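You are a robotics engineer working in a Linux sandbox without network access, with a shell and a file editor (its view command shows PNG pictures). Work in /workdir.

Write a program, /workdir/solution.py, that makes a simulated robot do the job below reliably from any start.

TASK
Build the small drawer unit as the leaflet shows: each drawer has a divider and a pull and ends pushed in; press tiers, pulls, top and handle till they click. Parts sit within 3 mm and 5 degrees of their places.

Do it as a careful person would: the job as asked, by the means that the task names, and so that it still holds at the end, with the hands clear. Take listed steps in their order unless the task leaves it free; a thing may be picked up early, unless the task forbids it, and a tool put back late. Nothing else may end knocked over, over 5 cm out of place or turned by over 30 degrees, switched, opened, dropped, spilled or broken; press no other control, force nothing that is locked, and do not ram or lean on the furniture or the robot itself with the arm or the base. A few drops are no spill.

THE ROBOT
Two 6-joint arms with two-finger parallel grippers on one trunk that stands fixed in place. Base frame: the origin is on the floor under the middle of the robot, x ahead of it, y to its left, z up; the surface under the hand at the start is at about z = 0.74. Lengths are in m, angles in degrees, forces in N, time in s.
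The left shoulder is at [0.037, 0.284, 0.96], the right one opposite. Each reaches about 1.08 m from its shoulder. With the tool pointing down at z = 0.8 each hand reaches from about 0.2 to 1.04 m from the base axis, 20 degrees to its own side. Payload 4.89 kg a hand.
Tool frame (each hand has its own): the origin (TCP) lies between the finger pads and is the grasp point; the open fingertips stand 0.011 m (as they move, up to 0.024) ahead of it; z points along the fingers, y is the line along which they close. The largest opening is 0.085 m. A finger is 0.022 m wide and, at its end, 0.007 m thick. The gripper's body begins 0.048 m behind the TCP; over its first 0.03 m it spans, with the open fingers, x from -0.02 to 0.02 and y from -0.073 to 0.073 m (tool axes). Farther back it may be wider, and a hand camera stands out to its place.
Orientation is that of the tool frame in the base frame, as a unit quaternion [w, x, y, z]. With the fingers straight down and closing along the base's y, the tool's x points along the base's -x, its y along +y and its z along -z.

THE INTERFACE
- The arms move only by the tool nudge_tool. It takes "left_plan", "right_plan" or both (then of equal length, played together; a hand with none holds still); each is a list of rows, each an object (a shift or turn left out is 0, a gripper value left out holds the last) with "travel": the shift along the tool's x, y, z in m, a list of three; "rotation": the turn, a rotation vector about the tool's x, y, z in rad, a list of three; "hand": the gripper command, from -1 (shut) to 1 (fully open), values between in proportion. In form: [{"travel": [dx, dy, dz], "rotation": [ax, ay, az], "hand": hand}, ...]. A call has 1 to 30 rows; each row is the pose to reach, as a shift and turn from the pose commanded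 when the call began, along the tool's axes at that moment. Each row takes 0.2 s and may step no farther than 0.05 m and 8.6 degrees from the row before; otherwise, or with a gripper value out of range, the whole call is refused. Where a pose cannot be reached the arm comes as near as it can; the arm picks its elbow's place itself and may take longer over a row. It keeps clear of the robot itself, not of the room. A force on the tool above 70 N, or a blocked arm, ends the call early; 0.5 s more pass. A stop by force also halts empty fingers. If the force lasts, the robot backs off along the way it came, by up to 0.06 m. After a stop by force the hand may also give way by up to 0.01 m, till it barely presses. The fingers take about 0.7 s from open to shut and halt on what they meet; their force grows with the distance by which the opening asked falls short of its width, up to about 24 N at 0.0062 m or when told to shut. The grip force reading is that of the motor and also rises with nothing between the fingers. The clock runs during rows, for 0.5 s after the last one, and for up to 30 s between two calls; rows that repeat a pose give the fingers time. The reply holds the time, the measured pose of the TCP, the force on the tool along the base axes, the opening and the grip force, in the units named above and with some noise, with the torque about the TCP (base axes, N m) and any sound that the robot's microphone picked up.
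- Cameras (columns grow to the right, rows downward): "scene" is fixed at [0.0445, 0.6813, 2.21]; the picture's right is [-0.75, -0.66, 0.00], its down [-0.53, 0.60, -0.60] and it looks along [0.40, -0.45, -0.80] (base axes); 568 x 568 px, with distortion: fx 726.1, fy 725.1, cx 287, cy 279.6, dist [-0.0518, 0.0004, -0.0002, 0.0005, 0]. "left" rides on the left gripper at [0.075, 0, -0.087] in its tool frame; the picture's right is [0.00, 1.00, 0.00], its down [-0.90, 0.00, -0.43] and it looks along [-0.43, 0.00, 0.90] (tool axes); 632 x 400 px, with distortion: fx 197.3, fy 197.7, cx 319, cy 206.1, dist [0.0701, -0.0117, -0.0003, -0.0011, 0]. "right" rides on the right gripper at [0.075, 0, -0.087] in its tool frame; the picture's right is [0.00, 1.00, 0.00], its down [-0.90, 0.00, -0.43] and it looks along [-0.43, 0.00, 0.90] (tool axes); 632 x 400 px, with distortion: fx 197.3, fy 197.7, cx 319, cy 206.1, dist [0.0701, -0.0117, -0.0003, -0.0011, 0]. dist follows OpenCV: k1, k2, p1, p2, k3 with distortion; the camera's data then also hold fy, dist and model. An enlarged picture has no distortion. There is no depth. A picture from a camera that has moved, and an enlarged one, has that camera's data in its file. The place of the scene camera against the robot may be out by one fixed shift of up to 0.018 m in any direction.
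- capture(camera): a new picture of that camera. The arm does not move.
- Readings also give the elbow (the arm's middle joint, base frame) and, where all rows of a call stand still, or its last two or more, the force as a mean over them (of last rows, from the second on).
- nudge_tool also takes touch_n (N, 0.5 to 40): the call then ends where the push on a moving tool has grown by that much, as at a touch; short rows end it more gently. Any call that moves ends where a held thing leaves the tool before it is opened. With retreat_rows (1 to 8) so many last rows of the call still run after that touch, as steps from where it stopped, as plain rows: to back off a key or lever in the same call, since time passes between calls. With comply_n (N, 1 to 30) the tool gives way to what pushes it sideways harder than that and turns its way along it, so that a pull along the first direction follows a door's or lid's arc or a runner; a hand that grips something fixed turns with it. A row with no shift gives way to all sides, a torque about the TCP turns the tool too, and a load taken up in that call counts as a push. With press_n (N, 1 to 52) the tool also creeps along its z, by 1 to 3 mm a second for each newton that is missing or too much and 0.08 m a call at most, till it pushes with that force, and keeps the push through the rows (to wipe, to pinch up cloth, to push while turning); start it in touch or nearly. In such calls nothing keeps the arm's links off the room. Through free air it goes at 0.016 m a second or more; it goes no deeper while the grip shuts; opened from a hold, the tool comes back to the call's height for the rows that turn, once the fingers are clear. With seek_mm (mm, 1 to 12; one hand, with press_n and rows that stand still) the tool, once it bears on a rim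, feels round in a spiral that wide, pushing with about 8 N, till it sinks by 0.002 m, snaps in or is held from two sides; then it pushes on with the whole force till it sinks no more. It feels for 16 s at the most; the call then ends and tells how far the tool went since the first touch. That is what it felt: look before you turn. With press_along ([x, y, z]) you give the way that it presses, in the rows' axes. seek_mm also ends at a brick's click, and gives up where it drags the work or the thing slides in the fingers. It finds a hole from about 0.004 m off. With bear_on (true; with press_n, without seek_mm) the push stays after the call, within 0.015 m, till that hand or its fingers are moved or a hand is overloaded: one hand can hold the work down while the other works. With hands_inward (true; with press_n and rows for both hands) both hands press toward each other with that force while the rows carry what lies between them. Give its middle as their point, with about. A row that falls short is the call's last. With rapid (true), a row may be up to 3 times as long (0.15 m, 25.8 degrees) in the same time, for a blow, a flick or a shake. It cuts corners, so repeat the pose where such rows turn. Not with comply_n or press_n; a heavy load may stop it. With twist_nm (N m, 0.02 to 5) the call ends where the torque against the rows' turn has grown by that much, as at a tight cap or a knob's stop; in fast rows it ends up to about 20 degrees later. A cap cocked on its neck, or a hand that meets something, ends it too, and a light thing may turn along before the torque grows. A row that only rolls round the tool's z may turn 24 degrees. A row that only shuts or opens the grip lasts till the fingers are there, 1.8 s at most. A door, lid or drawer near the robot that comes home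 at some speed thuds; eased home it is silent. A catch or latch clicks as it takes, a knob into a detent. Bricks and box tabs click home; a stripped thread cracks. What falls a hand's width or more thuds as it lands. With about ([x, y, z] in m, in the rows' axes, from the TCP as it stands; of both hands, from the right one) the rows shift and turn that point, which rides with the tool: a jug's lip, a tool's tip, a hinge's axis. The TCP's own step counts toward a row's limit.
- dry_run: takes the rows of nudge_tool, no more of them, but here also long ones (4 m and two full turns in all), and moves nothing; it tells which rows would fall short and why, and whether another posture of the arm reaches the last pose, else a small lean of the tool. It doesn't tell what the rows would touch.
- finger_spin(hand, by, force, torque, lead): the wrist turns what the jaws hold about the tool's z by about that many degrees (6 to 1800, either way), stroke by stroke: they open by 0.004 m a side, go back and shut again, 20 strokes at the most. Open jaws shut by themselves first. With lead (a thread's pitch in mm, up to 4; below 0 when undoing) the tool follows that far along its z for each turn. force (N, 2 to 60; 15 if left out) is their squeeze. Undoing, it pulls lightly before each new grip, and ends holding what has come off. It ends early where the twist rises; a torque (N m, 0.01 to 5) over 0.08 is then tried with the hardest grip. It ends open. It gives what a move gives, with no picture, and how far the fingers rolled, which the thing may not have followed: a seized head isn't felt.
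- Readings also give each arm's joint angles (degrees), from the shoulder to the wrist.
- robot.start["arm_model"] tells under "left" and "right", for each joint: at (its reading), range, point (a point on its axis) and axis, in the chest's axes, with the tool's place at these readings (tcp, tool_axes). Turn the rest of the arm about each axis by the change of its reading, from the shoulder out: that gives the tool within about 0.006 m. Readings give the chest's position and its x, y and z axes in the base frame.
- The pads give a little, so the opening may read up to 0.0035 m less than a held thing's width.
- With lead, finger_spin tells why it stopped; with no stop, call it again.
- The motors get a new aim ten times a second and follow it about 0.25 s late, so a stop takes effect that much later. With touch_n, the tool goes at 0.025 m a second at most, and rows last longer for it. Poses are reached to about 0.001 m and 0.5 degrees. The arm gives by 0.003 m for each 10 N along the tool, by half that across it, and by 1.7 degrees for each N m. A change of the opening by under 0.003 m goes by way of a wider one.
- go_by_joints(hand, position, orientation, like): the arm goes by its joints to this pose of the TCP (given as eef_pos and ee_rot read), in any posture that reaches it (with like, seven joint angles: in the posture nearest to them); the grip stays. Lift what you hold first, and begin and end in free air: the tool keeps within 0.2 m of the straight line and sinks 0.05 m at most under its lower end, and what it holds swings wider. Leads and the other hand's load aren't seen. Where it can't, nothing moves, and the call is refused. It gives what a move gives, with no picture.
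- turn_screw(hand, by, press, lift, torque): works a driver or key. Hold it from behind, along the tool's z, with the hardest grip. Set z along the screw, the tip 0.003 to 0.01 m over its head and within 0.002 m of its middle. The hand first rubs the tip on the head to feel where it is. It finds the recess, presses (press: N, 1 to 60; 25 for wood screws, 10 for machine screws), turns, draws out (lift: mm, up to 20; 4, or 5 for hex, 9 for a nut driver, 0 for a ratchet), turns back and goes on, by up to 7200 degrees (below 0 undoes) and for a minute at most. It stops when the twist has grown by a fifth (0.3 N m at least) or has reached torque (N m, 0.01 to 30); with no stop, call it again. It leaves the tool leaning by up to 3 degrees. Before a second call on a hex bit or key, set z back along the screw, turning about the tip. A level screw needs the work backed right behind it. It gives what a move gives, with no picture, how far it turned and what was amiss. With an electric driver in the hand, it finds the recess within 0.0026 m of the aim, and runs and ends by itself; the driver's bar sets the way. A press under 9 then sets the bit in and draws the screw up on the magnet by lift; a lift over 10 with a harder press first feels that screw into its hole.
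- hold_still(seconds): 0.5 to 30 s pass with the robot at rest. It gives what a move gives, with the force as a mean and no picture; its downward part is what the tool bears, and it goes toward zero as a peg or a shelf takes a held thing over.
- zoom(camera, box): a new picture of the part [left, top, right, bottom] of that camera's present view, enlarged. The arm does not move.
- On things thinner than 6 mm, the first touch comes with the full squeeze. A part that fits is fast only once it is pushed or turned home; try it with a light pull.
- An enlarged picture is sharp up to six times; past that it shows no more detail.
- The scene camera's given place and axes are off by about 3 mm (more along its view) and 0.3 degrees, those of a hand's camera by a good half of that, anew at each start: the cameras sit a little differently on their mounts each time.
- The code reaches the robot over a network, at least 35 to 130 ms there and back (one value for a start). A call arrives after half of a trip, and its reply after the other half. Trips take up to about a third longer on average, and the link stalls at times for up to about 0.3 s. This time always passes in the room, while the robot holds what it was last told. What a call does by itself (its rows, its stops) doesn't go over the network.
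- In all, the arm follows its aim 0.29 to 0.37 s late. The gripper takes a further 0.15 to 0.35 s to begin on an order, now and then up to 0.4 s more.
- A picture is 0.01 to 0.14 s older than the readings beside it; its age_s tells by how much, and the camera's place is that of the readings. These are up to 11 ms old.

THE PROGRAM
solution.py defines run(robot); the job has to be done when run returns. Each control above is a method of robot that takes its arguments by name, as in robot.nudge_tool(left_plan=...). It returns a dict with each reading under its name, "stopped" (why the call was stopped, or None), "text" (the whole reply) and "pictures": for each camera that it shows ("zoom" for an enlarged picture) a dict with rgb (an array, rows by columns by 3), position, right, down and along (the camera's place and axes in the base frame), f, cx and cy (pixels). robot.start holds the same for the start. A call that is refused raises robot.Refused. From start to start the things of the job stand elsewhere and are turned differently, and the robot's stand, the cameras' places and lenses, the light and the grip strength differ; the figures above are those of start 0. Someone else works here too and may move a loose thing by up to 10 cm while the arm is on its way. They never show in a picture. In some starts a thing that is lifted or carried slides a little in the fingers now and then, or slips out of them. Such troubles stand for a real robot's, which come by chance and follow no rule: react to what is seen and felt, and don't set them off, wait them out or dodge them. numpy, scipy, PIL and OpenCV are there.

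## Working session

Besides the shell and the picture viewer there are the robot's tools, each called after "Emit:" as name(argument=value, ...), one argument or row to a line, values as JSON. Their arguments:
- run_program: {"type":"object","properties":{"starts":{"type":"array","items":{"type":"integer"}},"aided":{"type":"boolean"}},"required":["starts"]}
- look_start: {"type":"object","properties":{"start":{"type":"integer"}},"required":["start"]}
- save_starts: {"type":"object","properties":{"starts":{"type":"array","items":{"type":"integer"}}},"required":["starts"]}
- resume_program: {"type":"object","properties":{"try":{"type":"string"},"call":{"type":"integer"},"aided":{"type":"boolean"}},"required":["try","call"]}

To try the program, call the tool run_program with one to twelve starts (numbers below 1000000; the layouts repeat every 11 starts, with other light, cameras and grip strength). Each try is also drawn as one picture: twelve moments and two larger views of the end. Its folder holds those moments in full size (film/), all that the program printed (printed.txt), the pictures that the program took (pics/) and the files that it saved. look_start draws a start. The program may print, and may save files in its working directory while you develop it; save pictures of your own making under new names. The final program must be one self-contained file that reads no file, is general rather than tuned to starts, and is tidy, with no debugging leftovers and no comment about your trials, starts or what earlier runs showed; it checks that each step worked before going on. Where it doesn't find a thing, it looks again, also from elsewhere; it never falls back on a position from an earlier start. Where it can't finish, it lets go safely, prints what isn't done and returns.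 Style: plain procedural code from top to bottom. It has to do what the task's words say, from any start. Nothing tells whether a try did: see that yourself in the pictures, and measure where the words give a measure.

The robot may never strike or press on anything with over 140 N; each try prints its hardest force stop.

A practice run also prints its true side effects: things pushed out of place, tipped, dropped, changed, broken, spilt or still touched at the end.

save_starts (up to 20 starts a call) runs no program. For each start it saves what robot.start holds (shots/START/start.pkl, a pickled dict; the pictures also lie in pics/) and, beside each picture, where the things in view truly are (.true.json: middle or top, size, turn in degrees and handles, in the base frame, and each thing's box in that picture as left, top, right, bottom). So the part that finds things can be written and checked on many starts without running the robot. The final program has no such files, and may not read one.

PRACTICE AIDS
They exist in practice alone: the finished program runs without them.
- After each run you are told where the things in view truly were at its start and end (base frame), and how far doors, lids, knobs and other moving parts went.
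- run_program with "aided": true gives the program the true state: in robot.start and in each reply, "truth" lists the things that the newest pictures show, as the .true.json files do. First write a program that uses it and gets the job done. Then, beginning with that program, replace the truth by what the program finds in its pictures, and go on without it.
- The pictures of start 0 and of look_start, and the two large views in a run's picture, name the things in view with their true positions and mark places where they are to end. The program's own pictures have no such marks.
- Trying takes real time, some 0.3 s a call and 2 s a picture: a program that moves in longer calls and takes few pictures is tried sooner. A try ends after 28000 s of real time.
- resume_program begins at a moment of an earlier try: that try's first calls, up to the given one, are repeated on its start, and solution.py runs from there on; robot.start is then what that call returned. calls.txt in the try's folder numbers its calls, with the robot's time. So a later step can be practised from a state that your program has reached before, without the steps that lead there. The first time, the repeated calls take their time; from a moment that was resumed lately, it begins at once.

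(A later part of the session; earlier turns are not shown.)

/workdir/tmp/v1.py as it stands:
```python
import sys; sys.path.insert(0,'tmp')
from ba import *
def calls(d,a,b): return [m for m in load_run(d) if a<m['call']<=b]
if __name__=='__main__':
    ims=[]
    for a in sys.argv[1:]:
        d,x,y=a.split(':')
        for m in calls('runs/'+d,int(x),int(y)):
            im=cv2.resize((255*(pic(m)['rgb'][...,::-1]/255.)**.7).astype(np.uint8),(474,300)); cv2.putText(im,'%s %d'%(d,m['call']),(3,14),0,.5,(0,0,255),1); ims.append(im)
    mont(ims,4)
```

```bash
cd /workdir; grep -E "^(>>|<<|PRINT|==)" runs/027_start4/log.txt | grep -vE "guide|refit" | cut -c1-330 | sed -n 12,75p; ls runs/027_start4/ | head -50; ls runs/027_start4/film
```

```text
>> pick_up ('grey tier', 'right', 'tilt', 0, 'w', 3.0, [48.0, 4.0, 42.0], 0.3)
== state 45 drawer real 377
>> advance drawer
>> pick_up ('drawer 1', 'right', 'tilt', 0, 'w', 2.4, [0.0, -62.0, 31.0], 0.0)
PRINT DROP drawer 1 8
PRINT Trouble: the right hand was stopped on its way: the held thing left the tool
== state 53 recover real 403
>> take_stock None
>> survey 
<< survey [('grey tier', [741.0, -30.0, 740.0, -90]), ('yellow tier', [721.0, 285.0, 740.0, 90]), ('purple tier', [698.0, 131.0, 740.0, -22]), ('top tray', [895.0, 28.0, 740.0, 173]), ('drawer 1', None), ('drawer 2', [777.0, -422.0, 740.0, -6]), ('drawer 3', [704.0, -255.0, 740.0, -28]), ('pull 1', [665.0, -466.0, 740.0, -36]), 
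== state 80 hunt drawer 1 real 474
>> hunt drawer 1
<< likely_spots [[1035.0, -225.0, 813.0], [1030.0, -125.0, 820.0], [675.0, -40.0, 785.0], [1010.0, 55.0, 820.0]]
== state 88 recognise drawer 1 real 514
>> recognise ([1035.0, -225.0, 813.0], [])
<< likely_spots [[1035.0, -185.0, 806.0], [1025.0, -85.0, 834.0], [675.0, -40.0, 785.0], [1010.0, 60.0, 855.0]]
<< fit_freely ([0.34, 0.93, 238.51], [1077.2, -169.4, 791.9], [0.81, 0.04, 0.58], 'gap', 0.0, True)
<< recognise None
== state 96 recognise drawer 1 real 590
>> recognise ([1030.0, -125.0, 820.0], [])
<< likely_spots [[1040.0, -230.0, 841.0], [1035.0, -130.0, 806.0], [675.0, -40.0, 785.0], [1010.0, 50.0, 876.0]]
<< fit_freely ([0.37, 0.99, 325.77], [1093.0, -162.9, 783.4], [-0.76, 0.05, 0.65], 'gap', -5.2, True)
<< recognise None
== state 104 recognise drawer 1 real 696
>> recognise ([675.0, -40.0, 785.0], [([730.0, -35.0, 782.0], -93.0, 31)])
<< likely_spots [[1035.0, -240.0, 813.0], [1025.0, -140.0, 841.0], [1020.0, -40.0, 876.0], [1010.0, 60.0, 848.0]]
<< fit_freely ([0.45, 0.98, 194.81], [1016.5, 34.4, 802.6], [-0.9, -0.33, 0.3], 'gap', -3.6, True)
<< recognise None
== state 113 recognise drawer 1 real 763
>> recognise ([1010.0, 55.0, 820.0], [])
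<< likely_spots [[675.0, -40.0, 785.0], [1030.0, -130.0, 813.0], [1035.0, -230.0, 862.0], [1015.0, 50.0, 813.0]]
<< fit_freely ([0.36, 0.96, 289.75], [1061.5, 70.3, 782.4], [0.72, 0.0, 0.69], 'gap', -2.3, True)
<< recognise None
<< hunt None
== state 113 drawer real 804
>> advance drawer
>> pick_up ('drawer 3', 'right', 'tilt', 0, 'w', 2.4, [0.0, -62.0, 31.0], 0.3)
PRINT DROP drawer 3 2
PRINT Trouble: the right hand was stopped on its way: the held thing left the tool
== state 121 recover real 838
>> take_stock None
>> survey 
<< survey [('grey tier', [741.0, -30.0, 740.0, -90]), ('yellow tier', [721.0, 285.0, 740.0, 90]), ('purple tier', [698.0, 131.0, 740.0, -22]), ('top tray', [895.0, 28.0, 740.0, 173]), ('drawer 1', None), ('drawer 2', [777.0, -422.0, 740.0, -6]), ('drawer 3', None), ('pull 1', [665.0, -466.0, 740.0, -36]), ('pull 2', [1066.0, -31
== state 148 hunt drawer 1 real 913
>> hunt drawer 1
<< likely_spots [[750.0, -150.0, 750.0], [1035.0, -225.0, 813.0], [670.0, -210.0, 743.0], [675.0, -40.0, 785.0]]
== state 156 recognise drawer 1 real 961
>> recognise ([750.0, -150.0, 750.0], [([721.0, -171.0, 758.0], -49.0, 0)])
<< likely_spots [[745.0, -145.0, 750.0], [1035.0, -225.0, 813.0], [685.0, -225.0, 764.0], [1030.0, -125.0, 813.0]]
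<< fit_freely ([0.75, 0.96, 1135.05], [721.3, -171.2, 757.7], [0.0, -0.0, 1.0], 'gap', -0.0, True)
<< fit_freely  likeness 1.35
<< recognise ([721.3, -171.2, 757.7], 'up', [0.0, -0.0, 1.0], None)
<< hunt ([721.3, -171.2, 757.7], 'up', [0.0, -0.0, 1.0], 'yaw', -49, 'TRUE', [([721.0, -171.0, 758.0], -49.0, 0)])
== state 156 hunt drawer 3 real 984
>> hunt drawer 3
<< likely_spots [[675.0, -50.0, 785.0], [1035.0, -120.0, 820.0], [1050.0, -220.0, 806.0], [1010.0, 55.0, 820.0]]
== state 165 recognise drawer 3 real 1049
>> recognise ([675.0, -50.0, 785.0], [([730.0, -35.0, 782.0], -93.0, 31)])
<< likely_spots [[1045.0, -215.0, 813.0], [1030.0, -105.0, 841.0], [675.0, -50.0, 785.0], [1010.0, 60.0, 848.0]]
<< fit_freely ([0.25, 0.74, 3.47], [662.1, -14.8, 844.4], [0.03, 1.0, -0.04], 'gap', -1.3, True)
<< recognise None
== state 174 recognise drawer 3 real 1122
>> recognise ([1035.0, -120.0, 820.0], [])
<< likely_spots [[1040.0, -135.0, 806.0], [675.0, -50.0, 785.0], [1010.0, 40.0, 876.0], [1055.0, -235.0, 841.0]]
calls.txt
film
film.png
fit001.jpg
fit002.jpg
fit003.jpg
fit004.jpg
fit005.jpg
fit006.jpg
fit007.jpg
fit008.jpg
fit009.jpg
fit010.jpg
fit011.jpg
fit012.jpg
fit013.jpg
fit014.jpg
fit015.jpg
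fit016.jpg
fit017.jpg
fit018.jpg
fit019.jpg
fit020.jpg
fit021.jpg
fit022.jpg
fit023.jpg
fit024.jpg
fit025.jpg
fit026.jpg
fit027.jpg
fit028.jpg
fit029.jpg
fit030.jpg
fit031.jpg
fit032.jpg
fit033.jpg
fit034.jpg
fit035.jpg
fit036.jpg
fit037.jpg
fit038.jpg
fit039.jpg
fit040.jpg
fit041.jpg
fit042.jpg
fit043.jpg
fit044.jpg
fit045.jpg
log.txt
meta.pkl
00_0s.png
01_89s.png
02_112s.png
03_144s.png
04_188s.png
05_236s.png
06_352s.png
07_414s.png
08_578s.png
09_738s.png
10_870s.png
11_1090s.png
```

```bash
cd /workdir; python tmp/v1.py 027_start4:53:113
```

```text
(no output)
```

View /workdir/tmp/a.png

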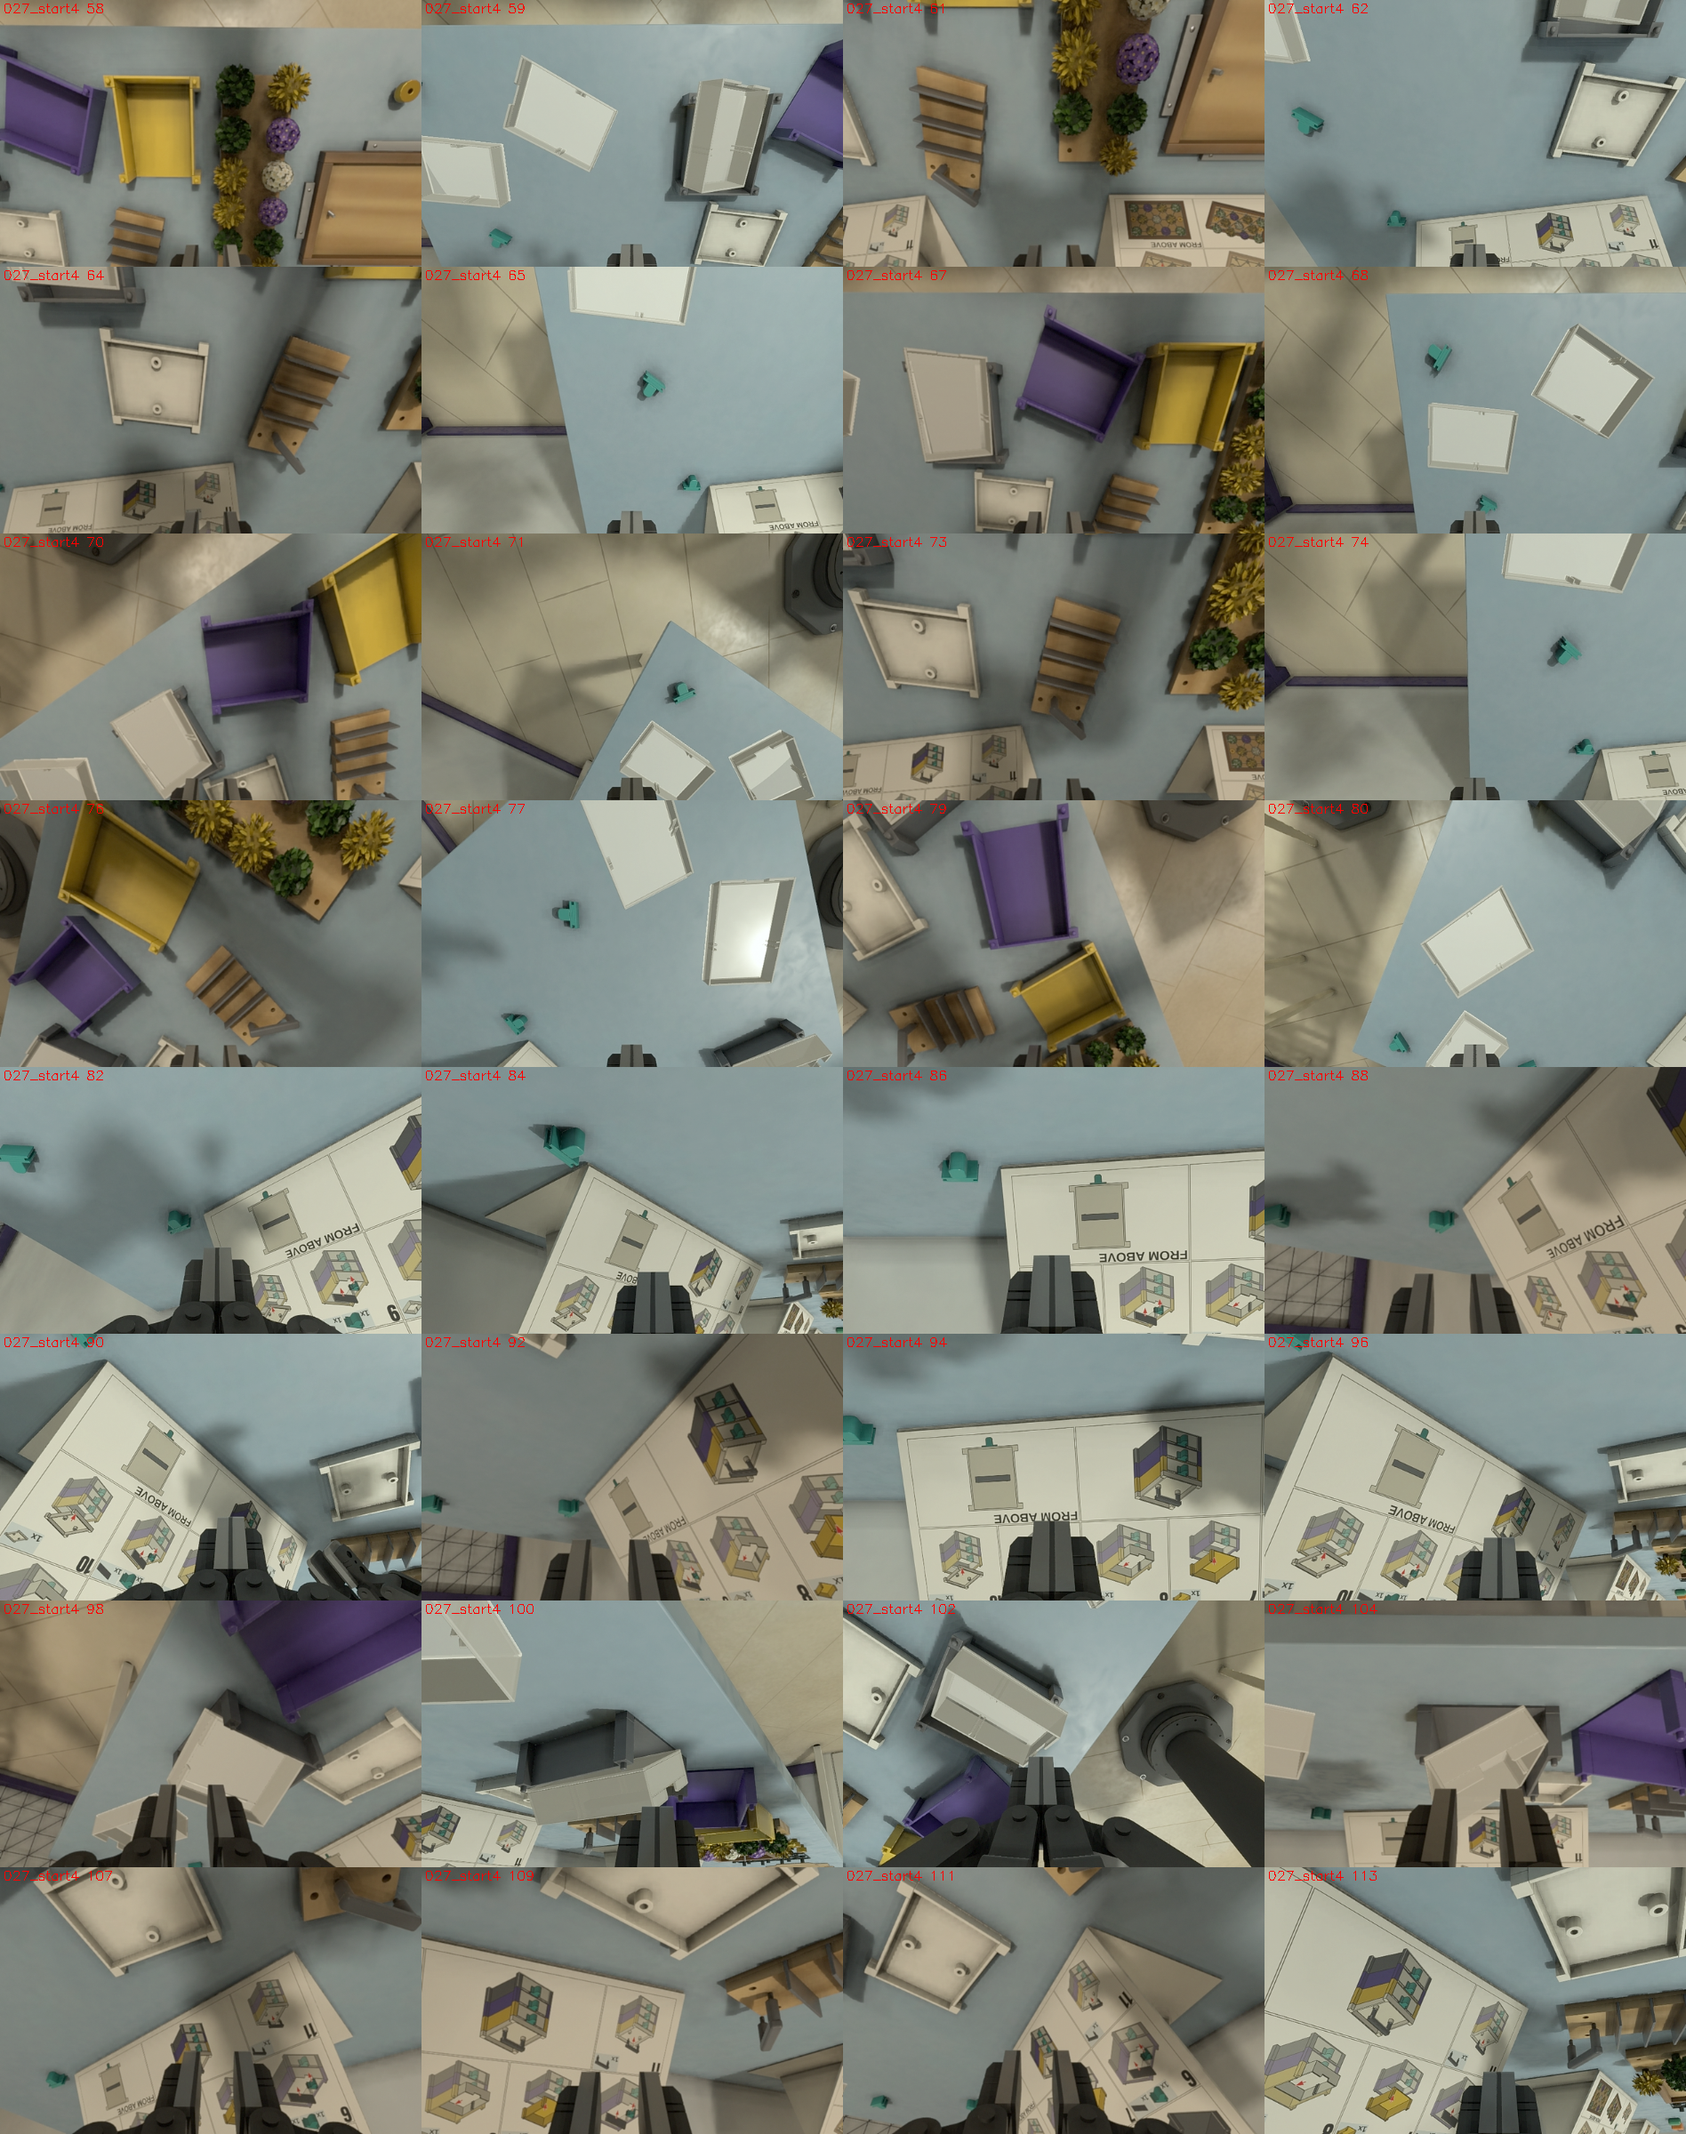

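```bash
cd /workdir; awk '/== state 274/,/== state 409/' runs/027_start2/log.txt | grep -E "^(>>|<<|PRINT|==)" | grep -vE "guide|refit|likely" | cut -c1-260; echo; awk '/== state 138/,/== state 234/' runs/027_start2/log.txt | grep -E "^(>>|<<|PRINT|==|#)" | grep -vE "likely" | cut -c1-200 | head -90
```

```text
== state 274 pull real 1429
>> advance pull
>> pick_up ('pull 1', 'right', 'tilt', 0, 'w', 24.0, [0.0, 0.0, 27.0], 0.5)
PRINT DROP pull 1 6
PRINT Trouble: the right hand was stopped on its way: the held thing left the tool
== state 282 recover real 1457
>> take_stock None
>> survey 
<< survey [('grey tier', [788.0, -21.0, 739.0, -91]), ('yellow tier', [777.0, 113.0, 739.0, -90]), ('top tray', [989.0, 61.0, 739.0, 80]), ('drawer 2', [964.0, -106.0, 739.0, 113]), ('pull 1', None), ('pull 2', [961.0, -258.0, 739.0, 125]), ('rack', [868.0, 23
== state 297 hunt pull 1 real 1501
>> hunt pull 1
== state 305 recognise pull 1 real 1548
>> recognise ([830.0, -200.0, 742.0], [([829.0, -200.0, 751.0], -132.0, 90)])
<< fit_freely ([0.71, 0.92, 755.09], [829.5, -199.5, 750.7], [0.82, 0.58, 0.0], 'gap', 0.6, True)
<< fit_freely  likeness 1.61
<< recognise ([829.5, -199.5, 750.7], 'up', [0.82, 0.58, 0.0], None)
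<< hunt ([829.5, -199.5, 750.7], 'up', [0.82, 0.58, 0.0], 'yaw', -77, 'TRUE', [([829.0, -200.0, 751.0], -132.0, 90)])
== state 305 pull real 1572
>> advance pull
>> tug ('pull 1', [14.2, 37.4, -0.0], 'right', 32)
== state 322 recognise pull 1 real 1673
>> recognise ([844.0, -162.0, 751.0], [([833.0, -193.0, 751.0], -165.0, 90)])
<< fit_freely ([0.63, 0.95, 646.3], [833.1, -192.6, 750.8], [0.81, 0.58, 0.0], 'gap', 0.8, True)
<< fit_freely  likeness 1.68
<< recognise ([833.1, -192.6, 750.8], 'up', [0.81, 0.58, 0.0], None)
== state 322 pull real 1699
>> advance pull
>> tug ('pull 1', [14.0, 37.5, -0.0], 'right', 27)
== state 337 recognise pull 1 real 1780
>> recognise ([847.0, -155.0, 751.0], [([833.0, -192.0, 751.0], -165.0, 90)])
<< fit_freely ([0.65, 0.92, 686.51], [833.9, -191.7, 750.7], [0.81, 0.58, 0.0], 'gap', 0.7, True)
<< fit_freely  likeness 1.72
<< recognise ([833.9, -191.7, 750.7], 'up', [0.81, 0.58, 0.0], None)
== state 337 pull real 1798
>> advance pull
>> tug ('pull 1', [13.9, 37.5, -0.0], 'right', 27)
== state 352 recognise pull 1 real 1897
>> recognise ([848.0, -154.0, 751.0], [([832.0, -191.0, 751.0], -165.0, 90)])
<< fit_freely ([0.66, 0.91, 691.82], [832.3, -190.8, 750.9], [0.81, 0.58, 0.0], 'gap', 0.9, True)
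<< fit_freely  likeness 1.69
<< recognise ([832.3, -190.8, 750.9], 'up', [0.81, 0.58, 0.0], None)
== state 352 pull real 1931
>> advance pull
>> tug ('pull 1', [14.3, 37.4, -0.0], 'right', 27)
== state 367 recognise pull 1 real 2050
>> recognise ([847.0, -153.0, 751.0], [([833.0, -190.0, 751.0], -165.0, 90)])
<< fit_freely ([0.64, 0.94, 660.33], [834.1, -189.3, 750.8], [0.81, 0.59, 0.0], 'gap', 0.9, True)
<< fit_freely  likeness 1.64
<< recognise ([834.1, -189.3, 750.8], 'up', [0.81, 0.59, 0.0], None)
== state 367 pull real 2076
>> advance pull
>> tug ('pull 1', [14.0, 37.5, -0.0], 'right', 28)
== state 382 recognise pull 1 real 2176
>> recognise ([848.0, -152.0, 751.0], [([846.0, -149.0, 751.0], 164.0, 90)])
<< fit_freely ([0.71, 0.91, 811.68], [846.9, -149.3, 750.8], [0.81, 0.59, 0.01], 'gap', 0.7, True)
<< fit_freely  likeness 1.52
<< recognise ([846.9, -149.3, 750.8], 'up', [0.81, 0.59, 0.01], None)
== state 382 pull real 2210
>> advance pull
>> tug ('pull 1', [14.7, 37.2, -0.0], 'right', 28)
== state 396 recognise pull 1 real 2302
>> recognise ([862.0, -112.0, 751.0], [([865.0, -113.0, 751.0], -165.0, 90)])
<< fit_freely ([0.65, 0.87, 675.51], [865.7, -112.1, 750.7], [0.81, 0.58, 0.01], 'gap', 0.7, True)
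<< fit_freely  likeness 1.53
<< recognise ([865.7, -112.1, 750.7], 'up', [0.81, 0.58, 0.01], None)
== state 396 pull real 2322
>> advance pull
>> set_down ('drawer 2', [840.0, -300.0, 738.7, 0.0, 0.0, 120.0])
>> pick_up ('drawer 2', 'right', 'tilt', 0, 'w', 2.4, [0.0, 62.0, 34.0], 3.3)
PRINT SKIP ('pull', 'drawer 1') ['pull 1']
== state 409 divider real 2400

== state 138 divider real 879
>> advance divider
>> pick_up ('divider 1', 'left', 'tilt', 0, 'w', 2.9, [0.0, 0.0, 38.0], 0.0)
#139 t435.6 l[10] [868.9, 233.6, 830.5] F[0.2, 0.2, 0.5] o14.5   
#141 t439.0 l[11] [868.0, 232.6, 782.7] F[-0.4, 0.2, -1.5] o14.5 {'touch_n': 5}  
#142 t440.4 l[1] [868.1, 232.5, 782.7] F[0.1, -0.0, 0.0] o2.9   
#143 t443.0 l[9] [867.8, 233.7, 843.8] F[0.0, -0.7, 1.1] o2.9   
#144 t447.2 r[15] [599.6, -399.9, 1056.9] F[0.3, 0.2, -0.6] o35.4   
PRINT DROP divider 1 7
#145 t450.7 l[10] [801.7, -41.0, 844.4] F[0.9, 0.4, -0.6] o10.1   
#146 t452.1 l[1] [801.7, -41.1, 844.4] F[-0.0, 0.3, 0.1] o14.8   
#147 t453.6 l[1] [801.7, -41.0, 844.5] F[-0.0, 0.0, 0.0] o2.9   
PRINT Trouble: the left hand was stopped on its way: the held thing left the tool
== state 147 recover real 905
>> take_stock None
#148 t454.7 l[1] [801.7, -41.0, 844.5] F[0.2, 0.0, 0.2] o2.9   
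#149 t456.2 r[3] [599.8, -400.7, 1058.5] F[0.2, -0.9, -0.2] o35.4   
#150 t460.5 l[16] [600.4, 398.5, 1058.7] F[0.5, 0.3, 0.5] o2.9   
>> survey 
#151 t463.3 l[10] [774.6, 359.8, 1017.4] F[-0.1, 0.2, 0.2] o2.9 r[10] [775.5, -160.6, 1017.2] F[0.4, 0.7, 0.2] o35.4   
#154 t465.6 l[6] [893.7, 360.9, 1019.2] F[0.9, 0.2, 0.5] o2.9 r[6] [893.9, -160.0, 1017.5] F[0.4, 0.0, 0.1] o35.4   
#157 t468.5 l[9] [895.8, 101.0, 1018.4] F[-0.0, -0.4, -0.1] o2.9 r[9] [895.3, -418.5, 1022.7] F[-0.2, -0.6, 0.2] o35.4   
#160 t470.9 l[6] [775.7, 99.0, 1018.1] F[-0.7, -0.0, -0.3] o2.9 r[6] [776.2, -420.7, 1017.5] F[-0.7, 0.1, -0.4] o35.4   
<< survey [('grey tier', [785.0, -3.0, 739.0, -90]), ('yellow tier', [777.0, 113.0, 739.0, -90]), ('purple tier', [748.0, 268.0, 739.0, -168]), ('top tray', [989.0, 61.0, 739.0, 80]), ('drawer 1', [75
== state 162 divider real 970
>> advance divider
#163 t492.4 l[14] [795.8, -3.4, 844.7] F[-0.5, -0.1, -1.0] o2.9   
#164 t495.8 r[11] [703.7, -152.6, 971.7] F[0.6, -0.8, 0.2] o35.4   
<< refit_in_hand [15.1, 0.1, -1.2, 0.39, 1.96, -0.3]
#167 t500.2 l[11] [797.1, -18.7, 840.1] F[-1.2, 0.1, 31.6] o3.0   
<< guide [1.3, 2.7, 19.4, 0.91, -0.47, 0.07]
#168 t502.3 l[29] [797.1, -20.6, 837.8] F[-0.4, 0.5, 2.2] o2.7 {'touch_n': 3} STOP:stopped in row 7 (left hand): the force on the tool changed by as much as was asked; the commanded pose now li 
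<< guide [-1.1, 2.6, 61.8, 0.77, 5.36, 0.01]
#169 t504.4 l[6] [798.8, -21.0, 837.3] F[-2.1, 2.8, 28.9] o3.4   
<< guide [-1.0, 2.2, 16.2, 0.48, -0.16, 0.03]
#170 t506.1 l[4] [797.2, -18.4, 835.9] F[-0.0, -0.6, 25.1] o2.9   
<< guide [0.9, 3.7, 15.3, 0.83, -0.23, -0.01]
#171 t508.1 l[29] [797.3, -21.1, 835.8] F[-0.4, 0.2, 1.5] o2.9 {'touch_n': 3} STOP:stopped in row 7 (left hand): the force on the tool changed by as much as was asked; the commanded pose now li 
<< guide [-0.6, 3.8, 59.8, 0.93, 5.36, 0.01]
#172 t510.0 l[5] [798.7, -20.8, 835.3] F[-1.9, 1.0, 26.6] o3.0   
<< guide [-1.5, 1.8, 14.2, 0.32, -0.16, 0.1]
<< refit_in_hand [16.5, -0.0, 0.3, -0.01, -0.05, -0.02]
#175 t513.2 l[4] [798.8, -22.0, 834.5] F[0.3, 4.3, 24.1] o2.9   
<< guide [-1.1, 2.4, 13.1, 0.58, 0.36, 0.09]
#176 t515.2 l[29] [797.7, -24.5, 834.6] F[0.7, 1.8, 2.0] o2.9 {'touch_n': 3} STOP:stopped in row 7 (left hand): the force on the tool changed by as much as was asked; the commanded pose now li 
<< guide [-2.6, 1.2, 57.8, 0.49, 5.47, 0.25]
#177 t516.4 l[1] [797.7, -24.0, 834.4] F[-1.3, -1.0, 5.9] o2.9   
<< guide [-1.5, 0.0, 12.4, -0.16, -0.32, -0.01]
#178 t518.0 l[4] [796.9, -22.5, 834.3] F[0.5, 1.4, 5.9] o2.9   
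<< guide [-0.5, 1.1, 12.8, 0.09, 0.2, 0.25]
#179 t519.4 l[29] [796.0, -23.6, 834.8] F[1.2, 0.3, 1.6] o2.9 {'touch_n': 3} STOP:stopped in row 3 (left hand): the force on the tool changed by as much as was asked; the commanded pose now li 
<< guide [-0.7, 0.2, 56.7, 0.09, 1.33, 0.09]
#180 t521.1 l[4] [797.0, -23.3, 834.1] F[-1.4, 0.1, 19.0] o2.9   
<< guide [-0.3, 1.2, 10.9, 0.32, -0.32, 0.0]
<< refit_in_hand [19.2, 0.1, -1.6, 0.23, -5.06, 0.03]
#183 t524.8 l[5] [794.9, -32.2, 833.3] F[0.6, 4.9, 26.3] o2.9   
<< guide [-0.4, 4.0, 15.2, 0.79, -0.27, -0.09]
#184 t526.9 l[29] [794.3, -34.6, 832.5] F[-0.3, 0.3, 3.8] o2.9 {'touch_n': 3} STOP:stopped in row 7 (left hand): the force on the tool changed by as much as was asked; the commanded pose now li 
<< guide [-2.1, 3.5, 59.5, 1.01, 5.49, 0.08]
#185 t528.0 l[1] [796.7, -34.7, 832.2] F[-1.7, 0.5, 6.5] o2.9   
<< guide [-1.0, 3.1, 14.0, 0.89, -0.4, 0.17]
#186 t529.6 l[4] [798.9, -32.1, 832.8] F[-0.1, 1.3, 4.8] o2.9   
<< guide [-0.5, 4.5, 14.7, 1.05, -0.36, 0.15]
#187 t531.0 l[29] [798.3, -33.0, 832.7] F[-0.3, 0.2, 0.9] o2.9 {'touch_n': 3} STOP:stopped in row 4 (left hand): the force on the tool changed by as much as was asked; the commanded pose now li 
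<< guide [-1.4, 4.0, 58.2, 1.11, 1.51, 0.06]
#188 t532.9 l[5] [799.0, -33.4, 832.5] F[-2.2, 0.4, 22.1] o2.9   
<< guide [-0.0, 1.1, 13.0, 0.25, 0.08, 0.15]
PRINT Trouble: the divider 1 is not seen in the fingers
== state 190 recover real 1077
>> take_stock None
#191 t535.0 l[1] [798.8, -33.5, 832.4] F[-1.5, 1.4, 22.3] o2.9   
#192 t539.1 l[13] [799.0, -33.9, 892.4] F[0.1, -0.5, 0.4] o2.9 {'touch_n': 20}  
>> lay_down left
#193 t549.3 r[11] [600.9, -400.1, 1058.9] F[0.4, 0.4, 0.0] o35.4   
#194 t551.3 l[6] [749.1, -154.8, 844.9] F[0.4, 0.5, 0.5] o2.9   
#195 t553.2 l[19] [749.3, -154.3, 826.7] F[-0.5, 1.1, 0.3] o2.9 {'touch_n': 3} STOP:stopped in row 6 (left hand): the force on the tool changed by as much as was asked; the commanded pose now li 
#196 t554.7 l[1] [749.3, -154.3, 826.7] F[0.2, 0.2, 0.4] o13.8   
#197 t556.5 l[5] [748.5, -154.1, 860.6] F[-0.1, 0.1, 0.5] o13.8   
#198 t558.0 r[3] [600.5, -399.8, 1058.7] F[0.2, -0.5, 0.1] o35.4   
#199 t562.5 l[18] [599.9, 400.1, 1055.6] F[0.4, -0.1, 0.4] o13.8   
>> survey 
#200 t565.4 l[10] [775.5, 361.9, 1017.8] F[0.0, 0.2, -0.1] o13.8 r[10] [774.5, -159.4, 1017.8] F[0.4, 0.4, 0.5] o35.4   
#203 t567.7 l[6] [894.4, 361.5, 1020.3] F[0.2, 0.2, 0.1] o13.8 r[6] [894.0, -160.1, 1020.1] F[0.7, 0.1, 0.3] o35.4   
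#206 t570.7 l[9] [894.0, 100.2, 1017.0] F[-0.1, -0.5, -0.3] o13.8 r[9] [896.9, -421.7, 1018.4] F[0.1, -0.2, 0.1] o35.4   
#209 t573.0 l[6] [774.0, 101.8, 1019.2] F[-0.3, 0.3, 0.1] o13.8 r[6] [773.8, -417.0, 1019.8] F[-0.9, 0.1, 0.1] o35.4   
<< survey [('grey tier', [786.0, -20.0, 739.0, -91]), ('yellow tier', [777.0, 113.0, 739.0, -90]), ('purple tier', [748.0, 268.0, 739.0, -168]), ('top tray', [989.0, 61.0, 739.0, 80]), ('drawer 1', [7
== state 211 hunt divider 1 real 1155
>> hunt divider 1
#212 t590.8 r[11] [585.1, -163.7, 891.3] F[-0.2, 0.4, -0.2] o35.4   
#214 t597.3 l[19] [788.7, -50.6, 891.8] F[0.3, 0.0, -0.4] o13.8   
```

```bash
cd /workdir; python tmp/v1.py 027_start2:296:396
```

```text
(no output)
```

View /workdir/tmp/a.png

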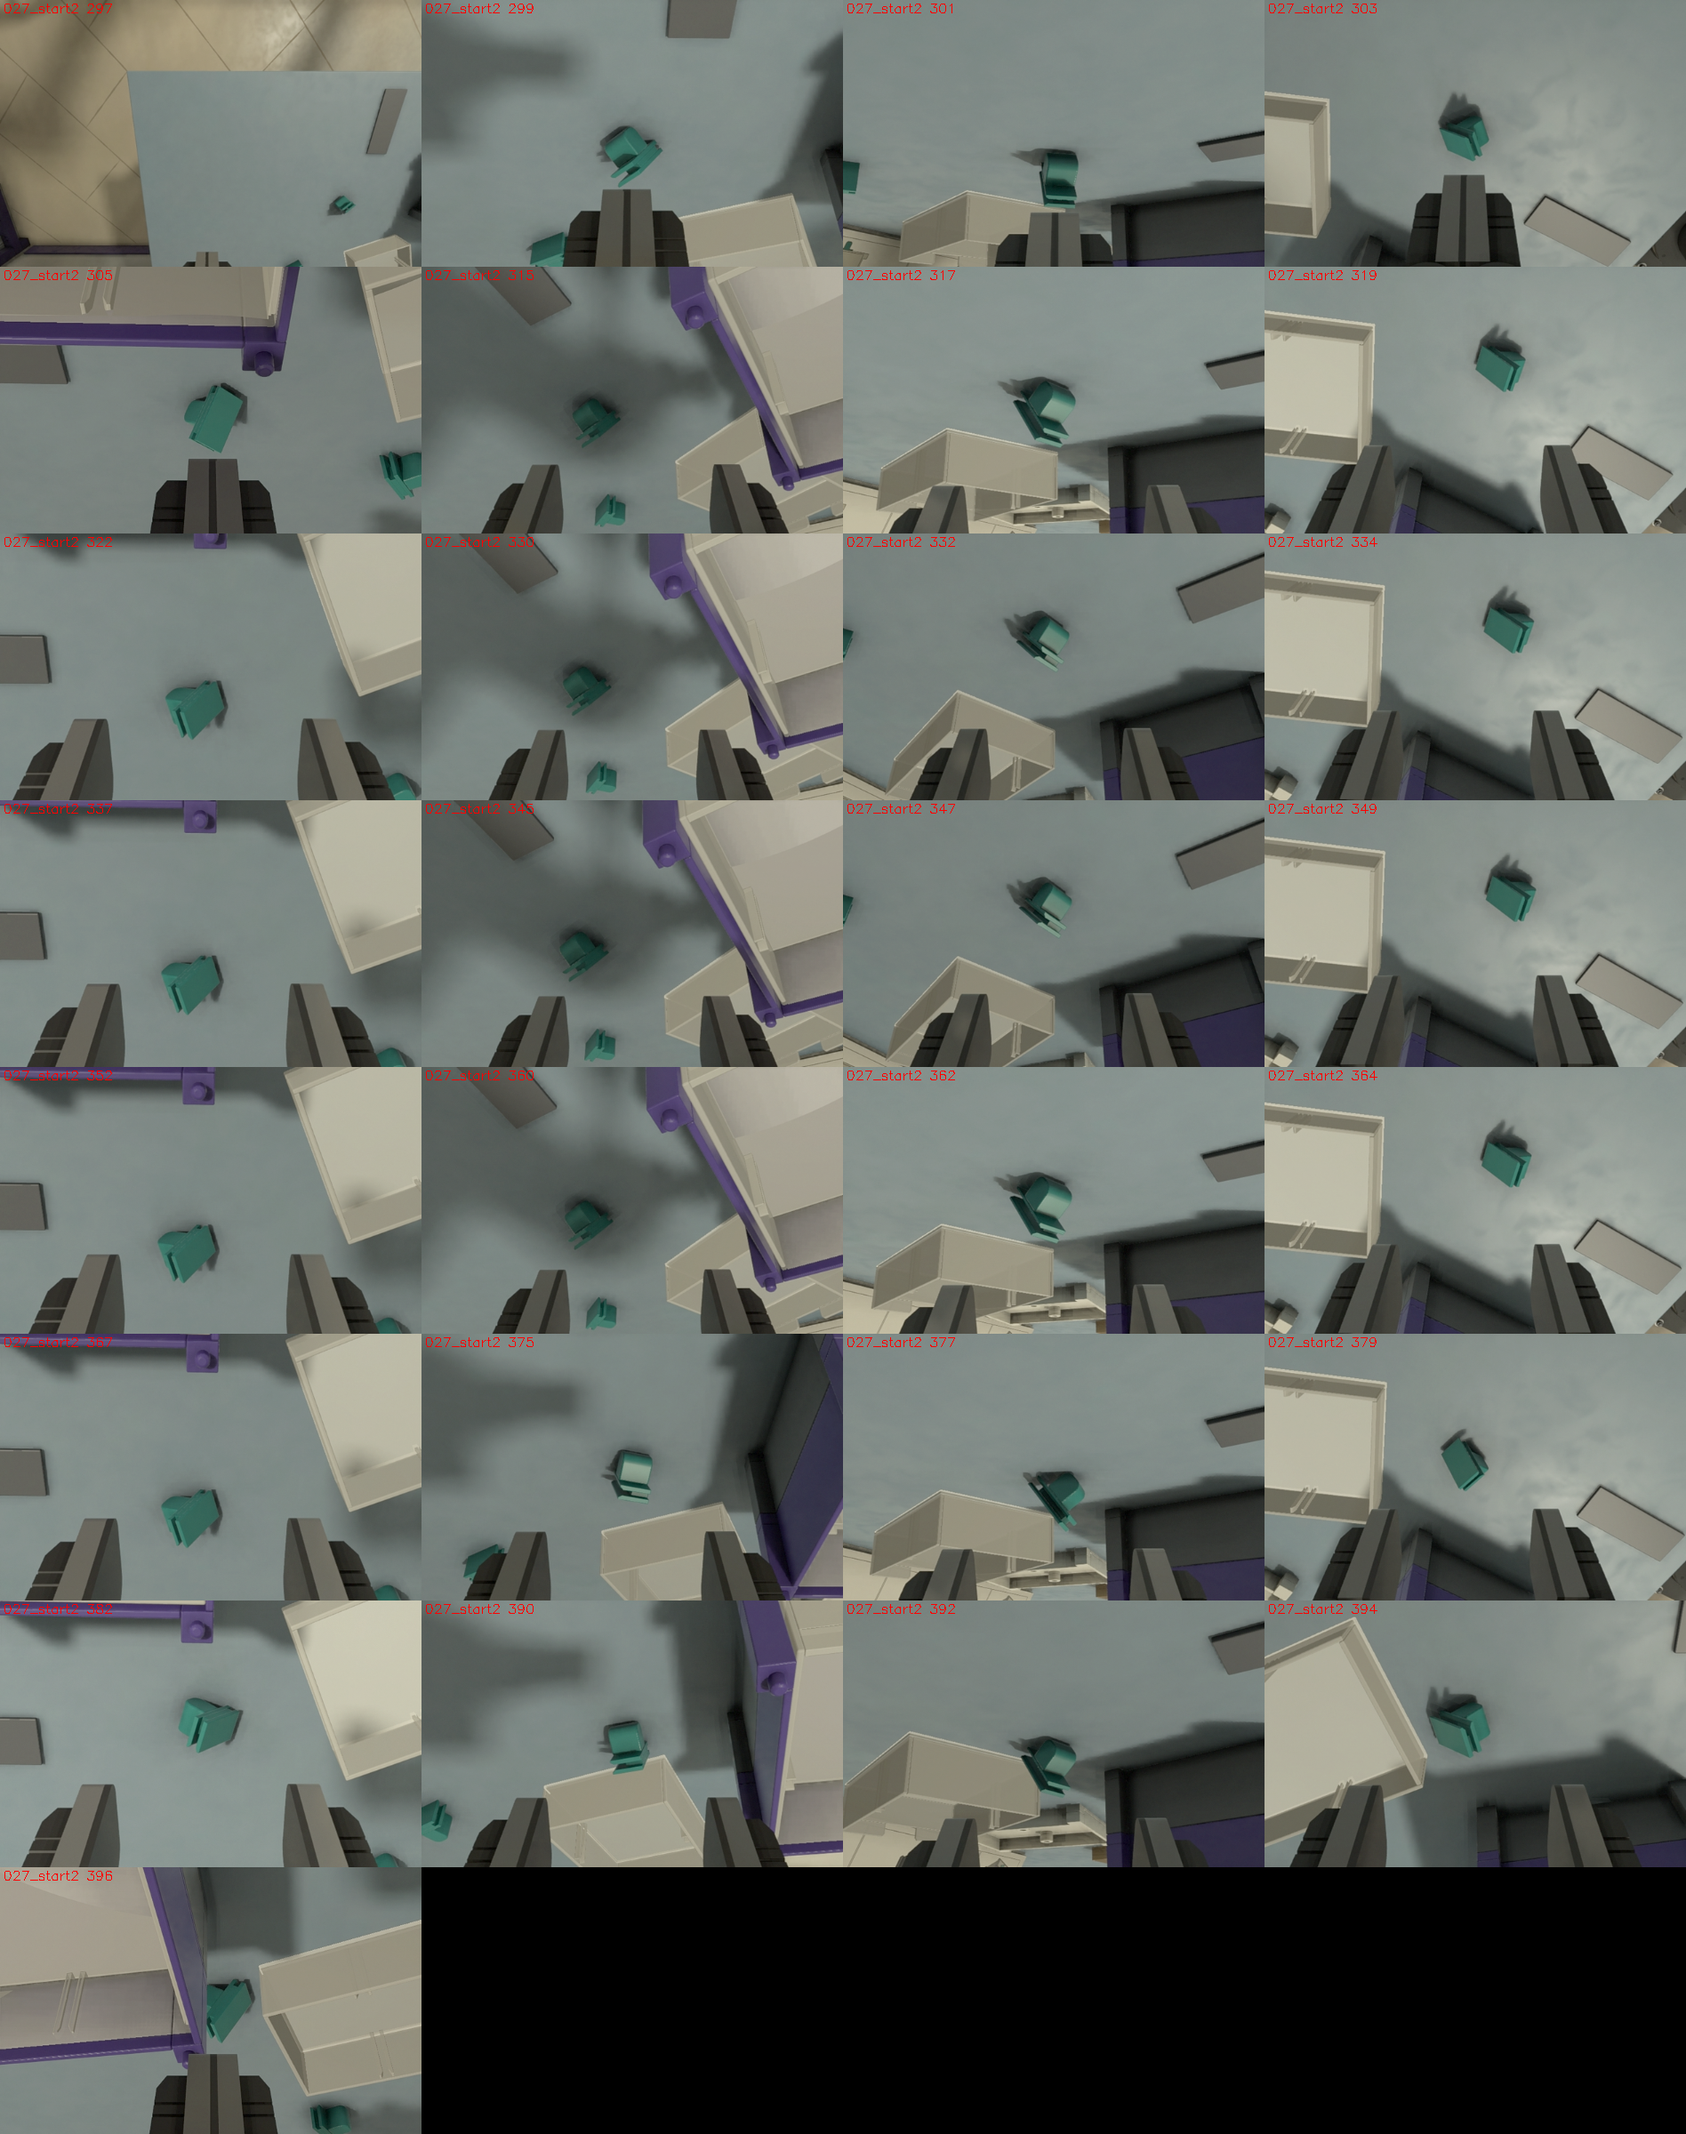

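```bash
cd /workdir; cat tmp/t9.py; cat tmp/t10.py; cat tmp/ba.py | head -40; python tmp/v1.py 027_start3:330:352
```

```text
# synthetic falls into the placed drawer / tray
import sys; sys.path.insert(0,'tmp')
from rc import *
class Stop(Exception): pass
def stop(name,f):
    def h(*a,**k): raise Stop(name+' '+str(f(*a)))
    g[name]=h
def gi(p,gr): return '%s lean %.0f w %.1f'%(p['name'],lean_of(p['pose']@gr['tool']),1000*gr['width'])
stop('set_down',lambda p,pl:gi(p,pl['grasp'])); stop('join',lambda p,b,pl:gi(p,pl['grasp'])); stop('hand_over',lambda p,pl:gi(p,pl['grasp']))
stop('tug',lambda p,s,h,gr:gi(p,gr)); stop('travel',lambda h,T,*a:'drag')
kind=sys.argv[1]; rng=np.random.default_rng(int(sys.argv[2])); 
f,box={'divider':('runs/024_start8/state_145.pkl','drawer 1'),'pull':('runs/024_start7/state_063.pkl',None),'handle':('runs/024_start7/state_683.pkl','top tray')}[kind]
for k in range(int(sys.argv[3])):
    if not glob.glob(f): print(sorted(glob.glob(f[:16]+'/state*'))); break
    state(g,f); world['held']=dict.fromkeys(HANDS); world['setbacks']=0
    base=named(box) if box else next(p for p in world['parts'] if p['kind']=='drawer' and p['placed'])
    part=next(p for p in world['parts'] if p['kind']==kind and not p['placed']); S=part['shape']
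    while True:
        lie=[(UP,0),((1,0,0),90),((1,0,0),180),((1,0,0),270),((0,1,0),90)][rng.integers(5) if kind=='pull' else 1]; yaw=rng.uniform(0,180)
        R=turn(UP,yaw)@turn(*lie); xy=rng.uniform(-1,1,2)*(.04,.055)*(rng.random()<.7)
        L=pose(np.r_[xy,0]-R@S['middle'],R); L[2,3]+=(.0025 if kind!='handle' else .0031)-carry(L,S['corners'])[:,2].min(); sk=carry(L,box_skin(S['boxes'],.003))
        if box_distance(sk,base['shape']['boxes']).min()>0 and (abs(sk[:,:2])<base['shape']['high'][:2]).all(): break
    part['astray']=True; mount(part,base,L); t=time.time()
    for p in world['parts']:
        if p['kind']==kind and p is not part and not p['placed']: p['pose']=None
    try: advance(kind if kind!='handle' else 'handle',base)
    except (Stop,RuntimeError) as e: print(np.round(xy*1000),'yaw %3.0f'%yaw,lie,e,'%.0fs'%(time.time()-t),flush=True)
import sys; sys.path.insert(0,'tmp')
from rc import *
cache=pickle.load(open('tmp/found.pkl','rb'))
a='024_start5:551'
part,far,close,spot,true,was=get(a)
T,b=cache[a]; part['astray']=True; put(part,T)
print(b, is_entangled(part), [(s[0],s[1] and s[1]['name']) for s in still_to_do()])
for p in world['parts']:
    if p['kind']=='divider': print(p['name'],p['placed'],p['astray'],p['base'] and p['base']['name'],None if p['pose'] is None else (np.round(centre_of(p)*1000),np.round(p['pose'][2,:3],2)))
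st=next(s for s in still_to_do() if s[0]=='divider')
for p in world['parts']:
    if p['kind']=='divider' and not p['placed'] and p['pose'] is not None:
        pl=plan_joining(p,st[1]); print(p['name'],pl and pl['cost'], len(list(itertools.islice(picks_of(p),5))))
import sys; sys.path.insert(0,'dev')
from off import *
g=load_code(*ALL); globals().update(g)
def load_run(d):
    meta=pickle.load(open(d+'/meta.pkl','rb')); fs=sorted(glob.glob(d+'/pics/*_zoom.png'),key=lambda f:int(f.split('/')[-1].split('_')[0]))
    assert len(fs)==len(meta),(len(fs),len(meta))
    for m,f in zip(meta,fs): m['file']=f
    return meta
def pic(m): return dict(m,rgb=cv2.imread(m['file'])[...,::-1].copy())
if __name__=='__main__':
  d=sys.argv[1]; meta=load_run(d); states=sorted(glob.glob(d+'/state_*.pkl')); calls=[int(s[-7:-4]) for s in states]
  groups=[]
  for i in range(14,len(meta)-1):
    a,b=meta[i],meta[i+1]
    if b['call']==a['call']+1 and a['hand']!=b['hand']:
        k=max(j for j,c in enumerate(calls) if c<=a['call']); state(g,states[k])
        for p,(n,T) in zip(world['parts'],a['parts']): p['pose']=T
        grey=named('grey tier'); G=with_riders(grey,grey['pose'],True); P=[]
        for m in(a,b):
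            r=fit_standing(G,[pic(m)],1.2,.6)
            if r['edges']>.5 and len(r['pairs'][0][1])>150: q,pts,sp,ac=r['pairs'][0]; P.append((m,pts[::3],sp[::3],ac[::3]))
        if len(P)==2: groups.append((centre_of(grey),P))
  print(len(groups),'pairs; table',world['table']); m0={h:world['mount'][h].copy() for h in HANDS}; U=np.r_[[MM]*3,[np.radians(.1)]*3]
  print('mount',[np.round(m0[h]/U,1).tolist() for h in HANDS])
  def res(v,free):
    world['mount']={h:m0[h]+free*U*v[6*k:6*k+6] for k,h in enumerate(HANDS)}; out=[v[:13]*.3]
    for (c,P),(x,y,w) in zip(groups,v[13:].reshape(-1,3)):
        M=pose(c+MM*np.r_[x,y,free*v[12]],turn(UP,w))@pose(-c)
        out+=[((pixels(m,carry(M,pts))-sp)*ac).sum(1) for m,pts,sp,ac in P]
    return np.concatenate(out)
  for free in(0,1):
    r=least_squares(res,np.zeros(13+3*len(groups)),loss='soft_l1',f_scale=.4,args=(free,),max_nfev=15)
    print('rms',np.sqrt((r.fun**2).mean()).round(3),np.round(r.x[:6],1),np.round(r.x[6:12],1),np.round(r.x[12],2))
```

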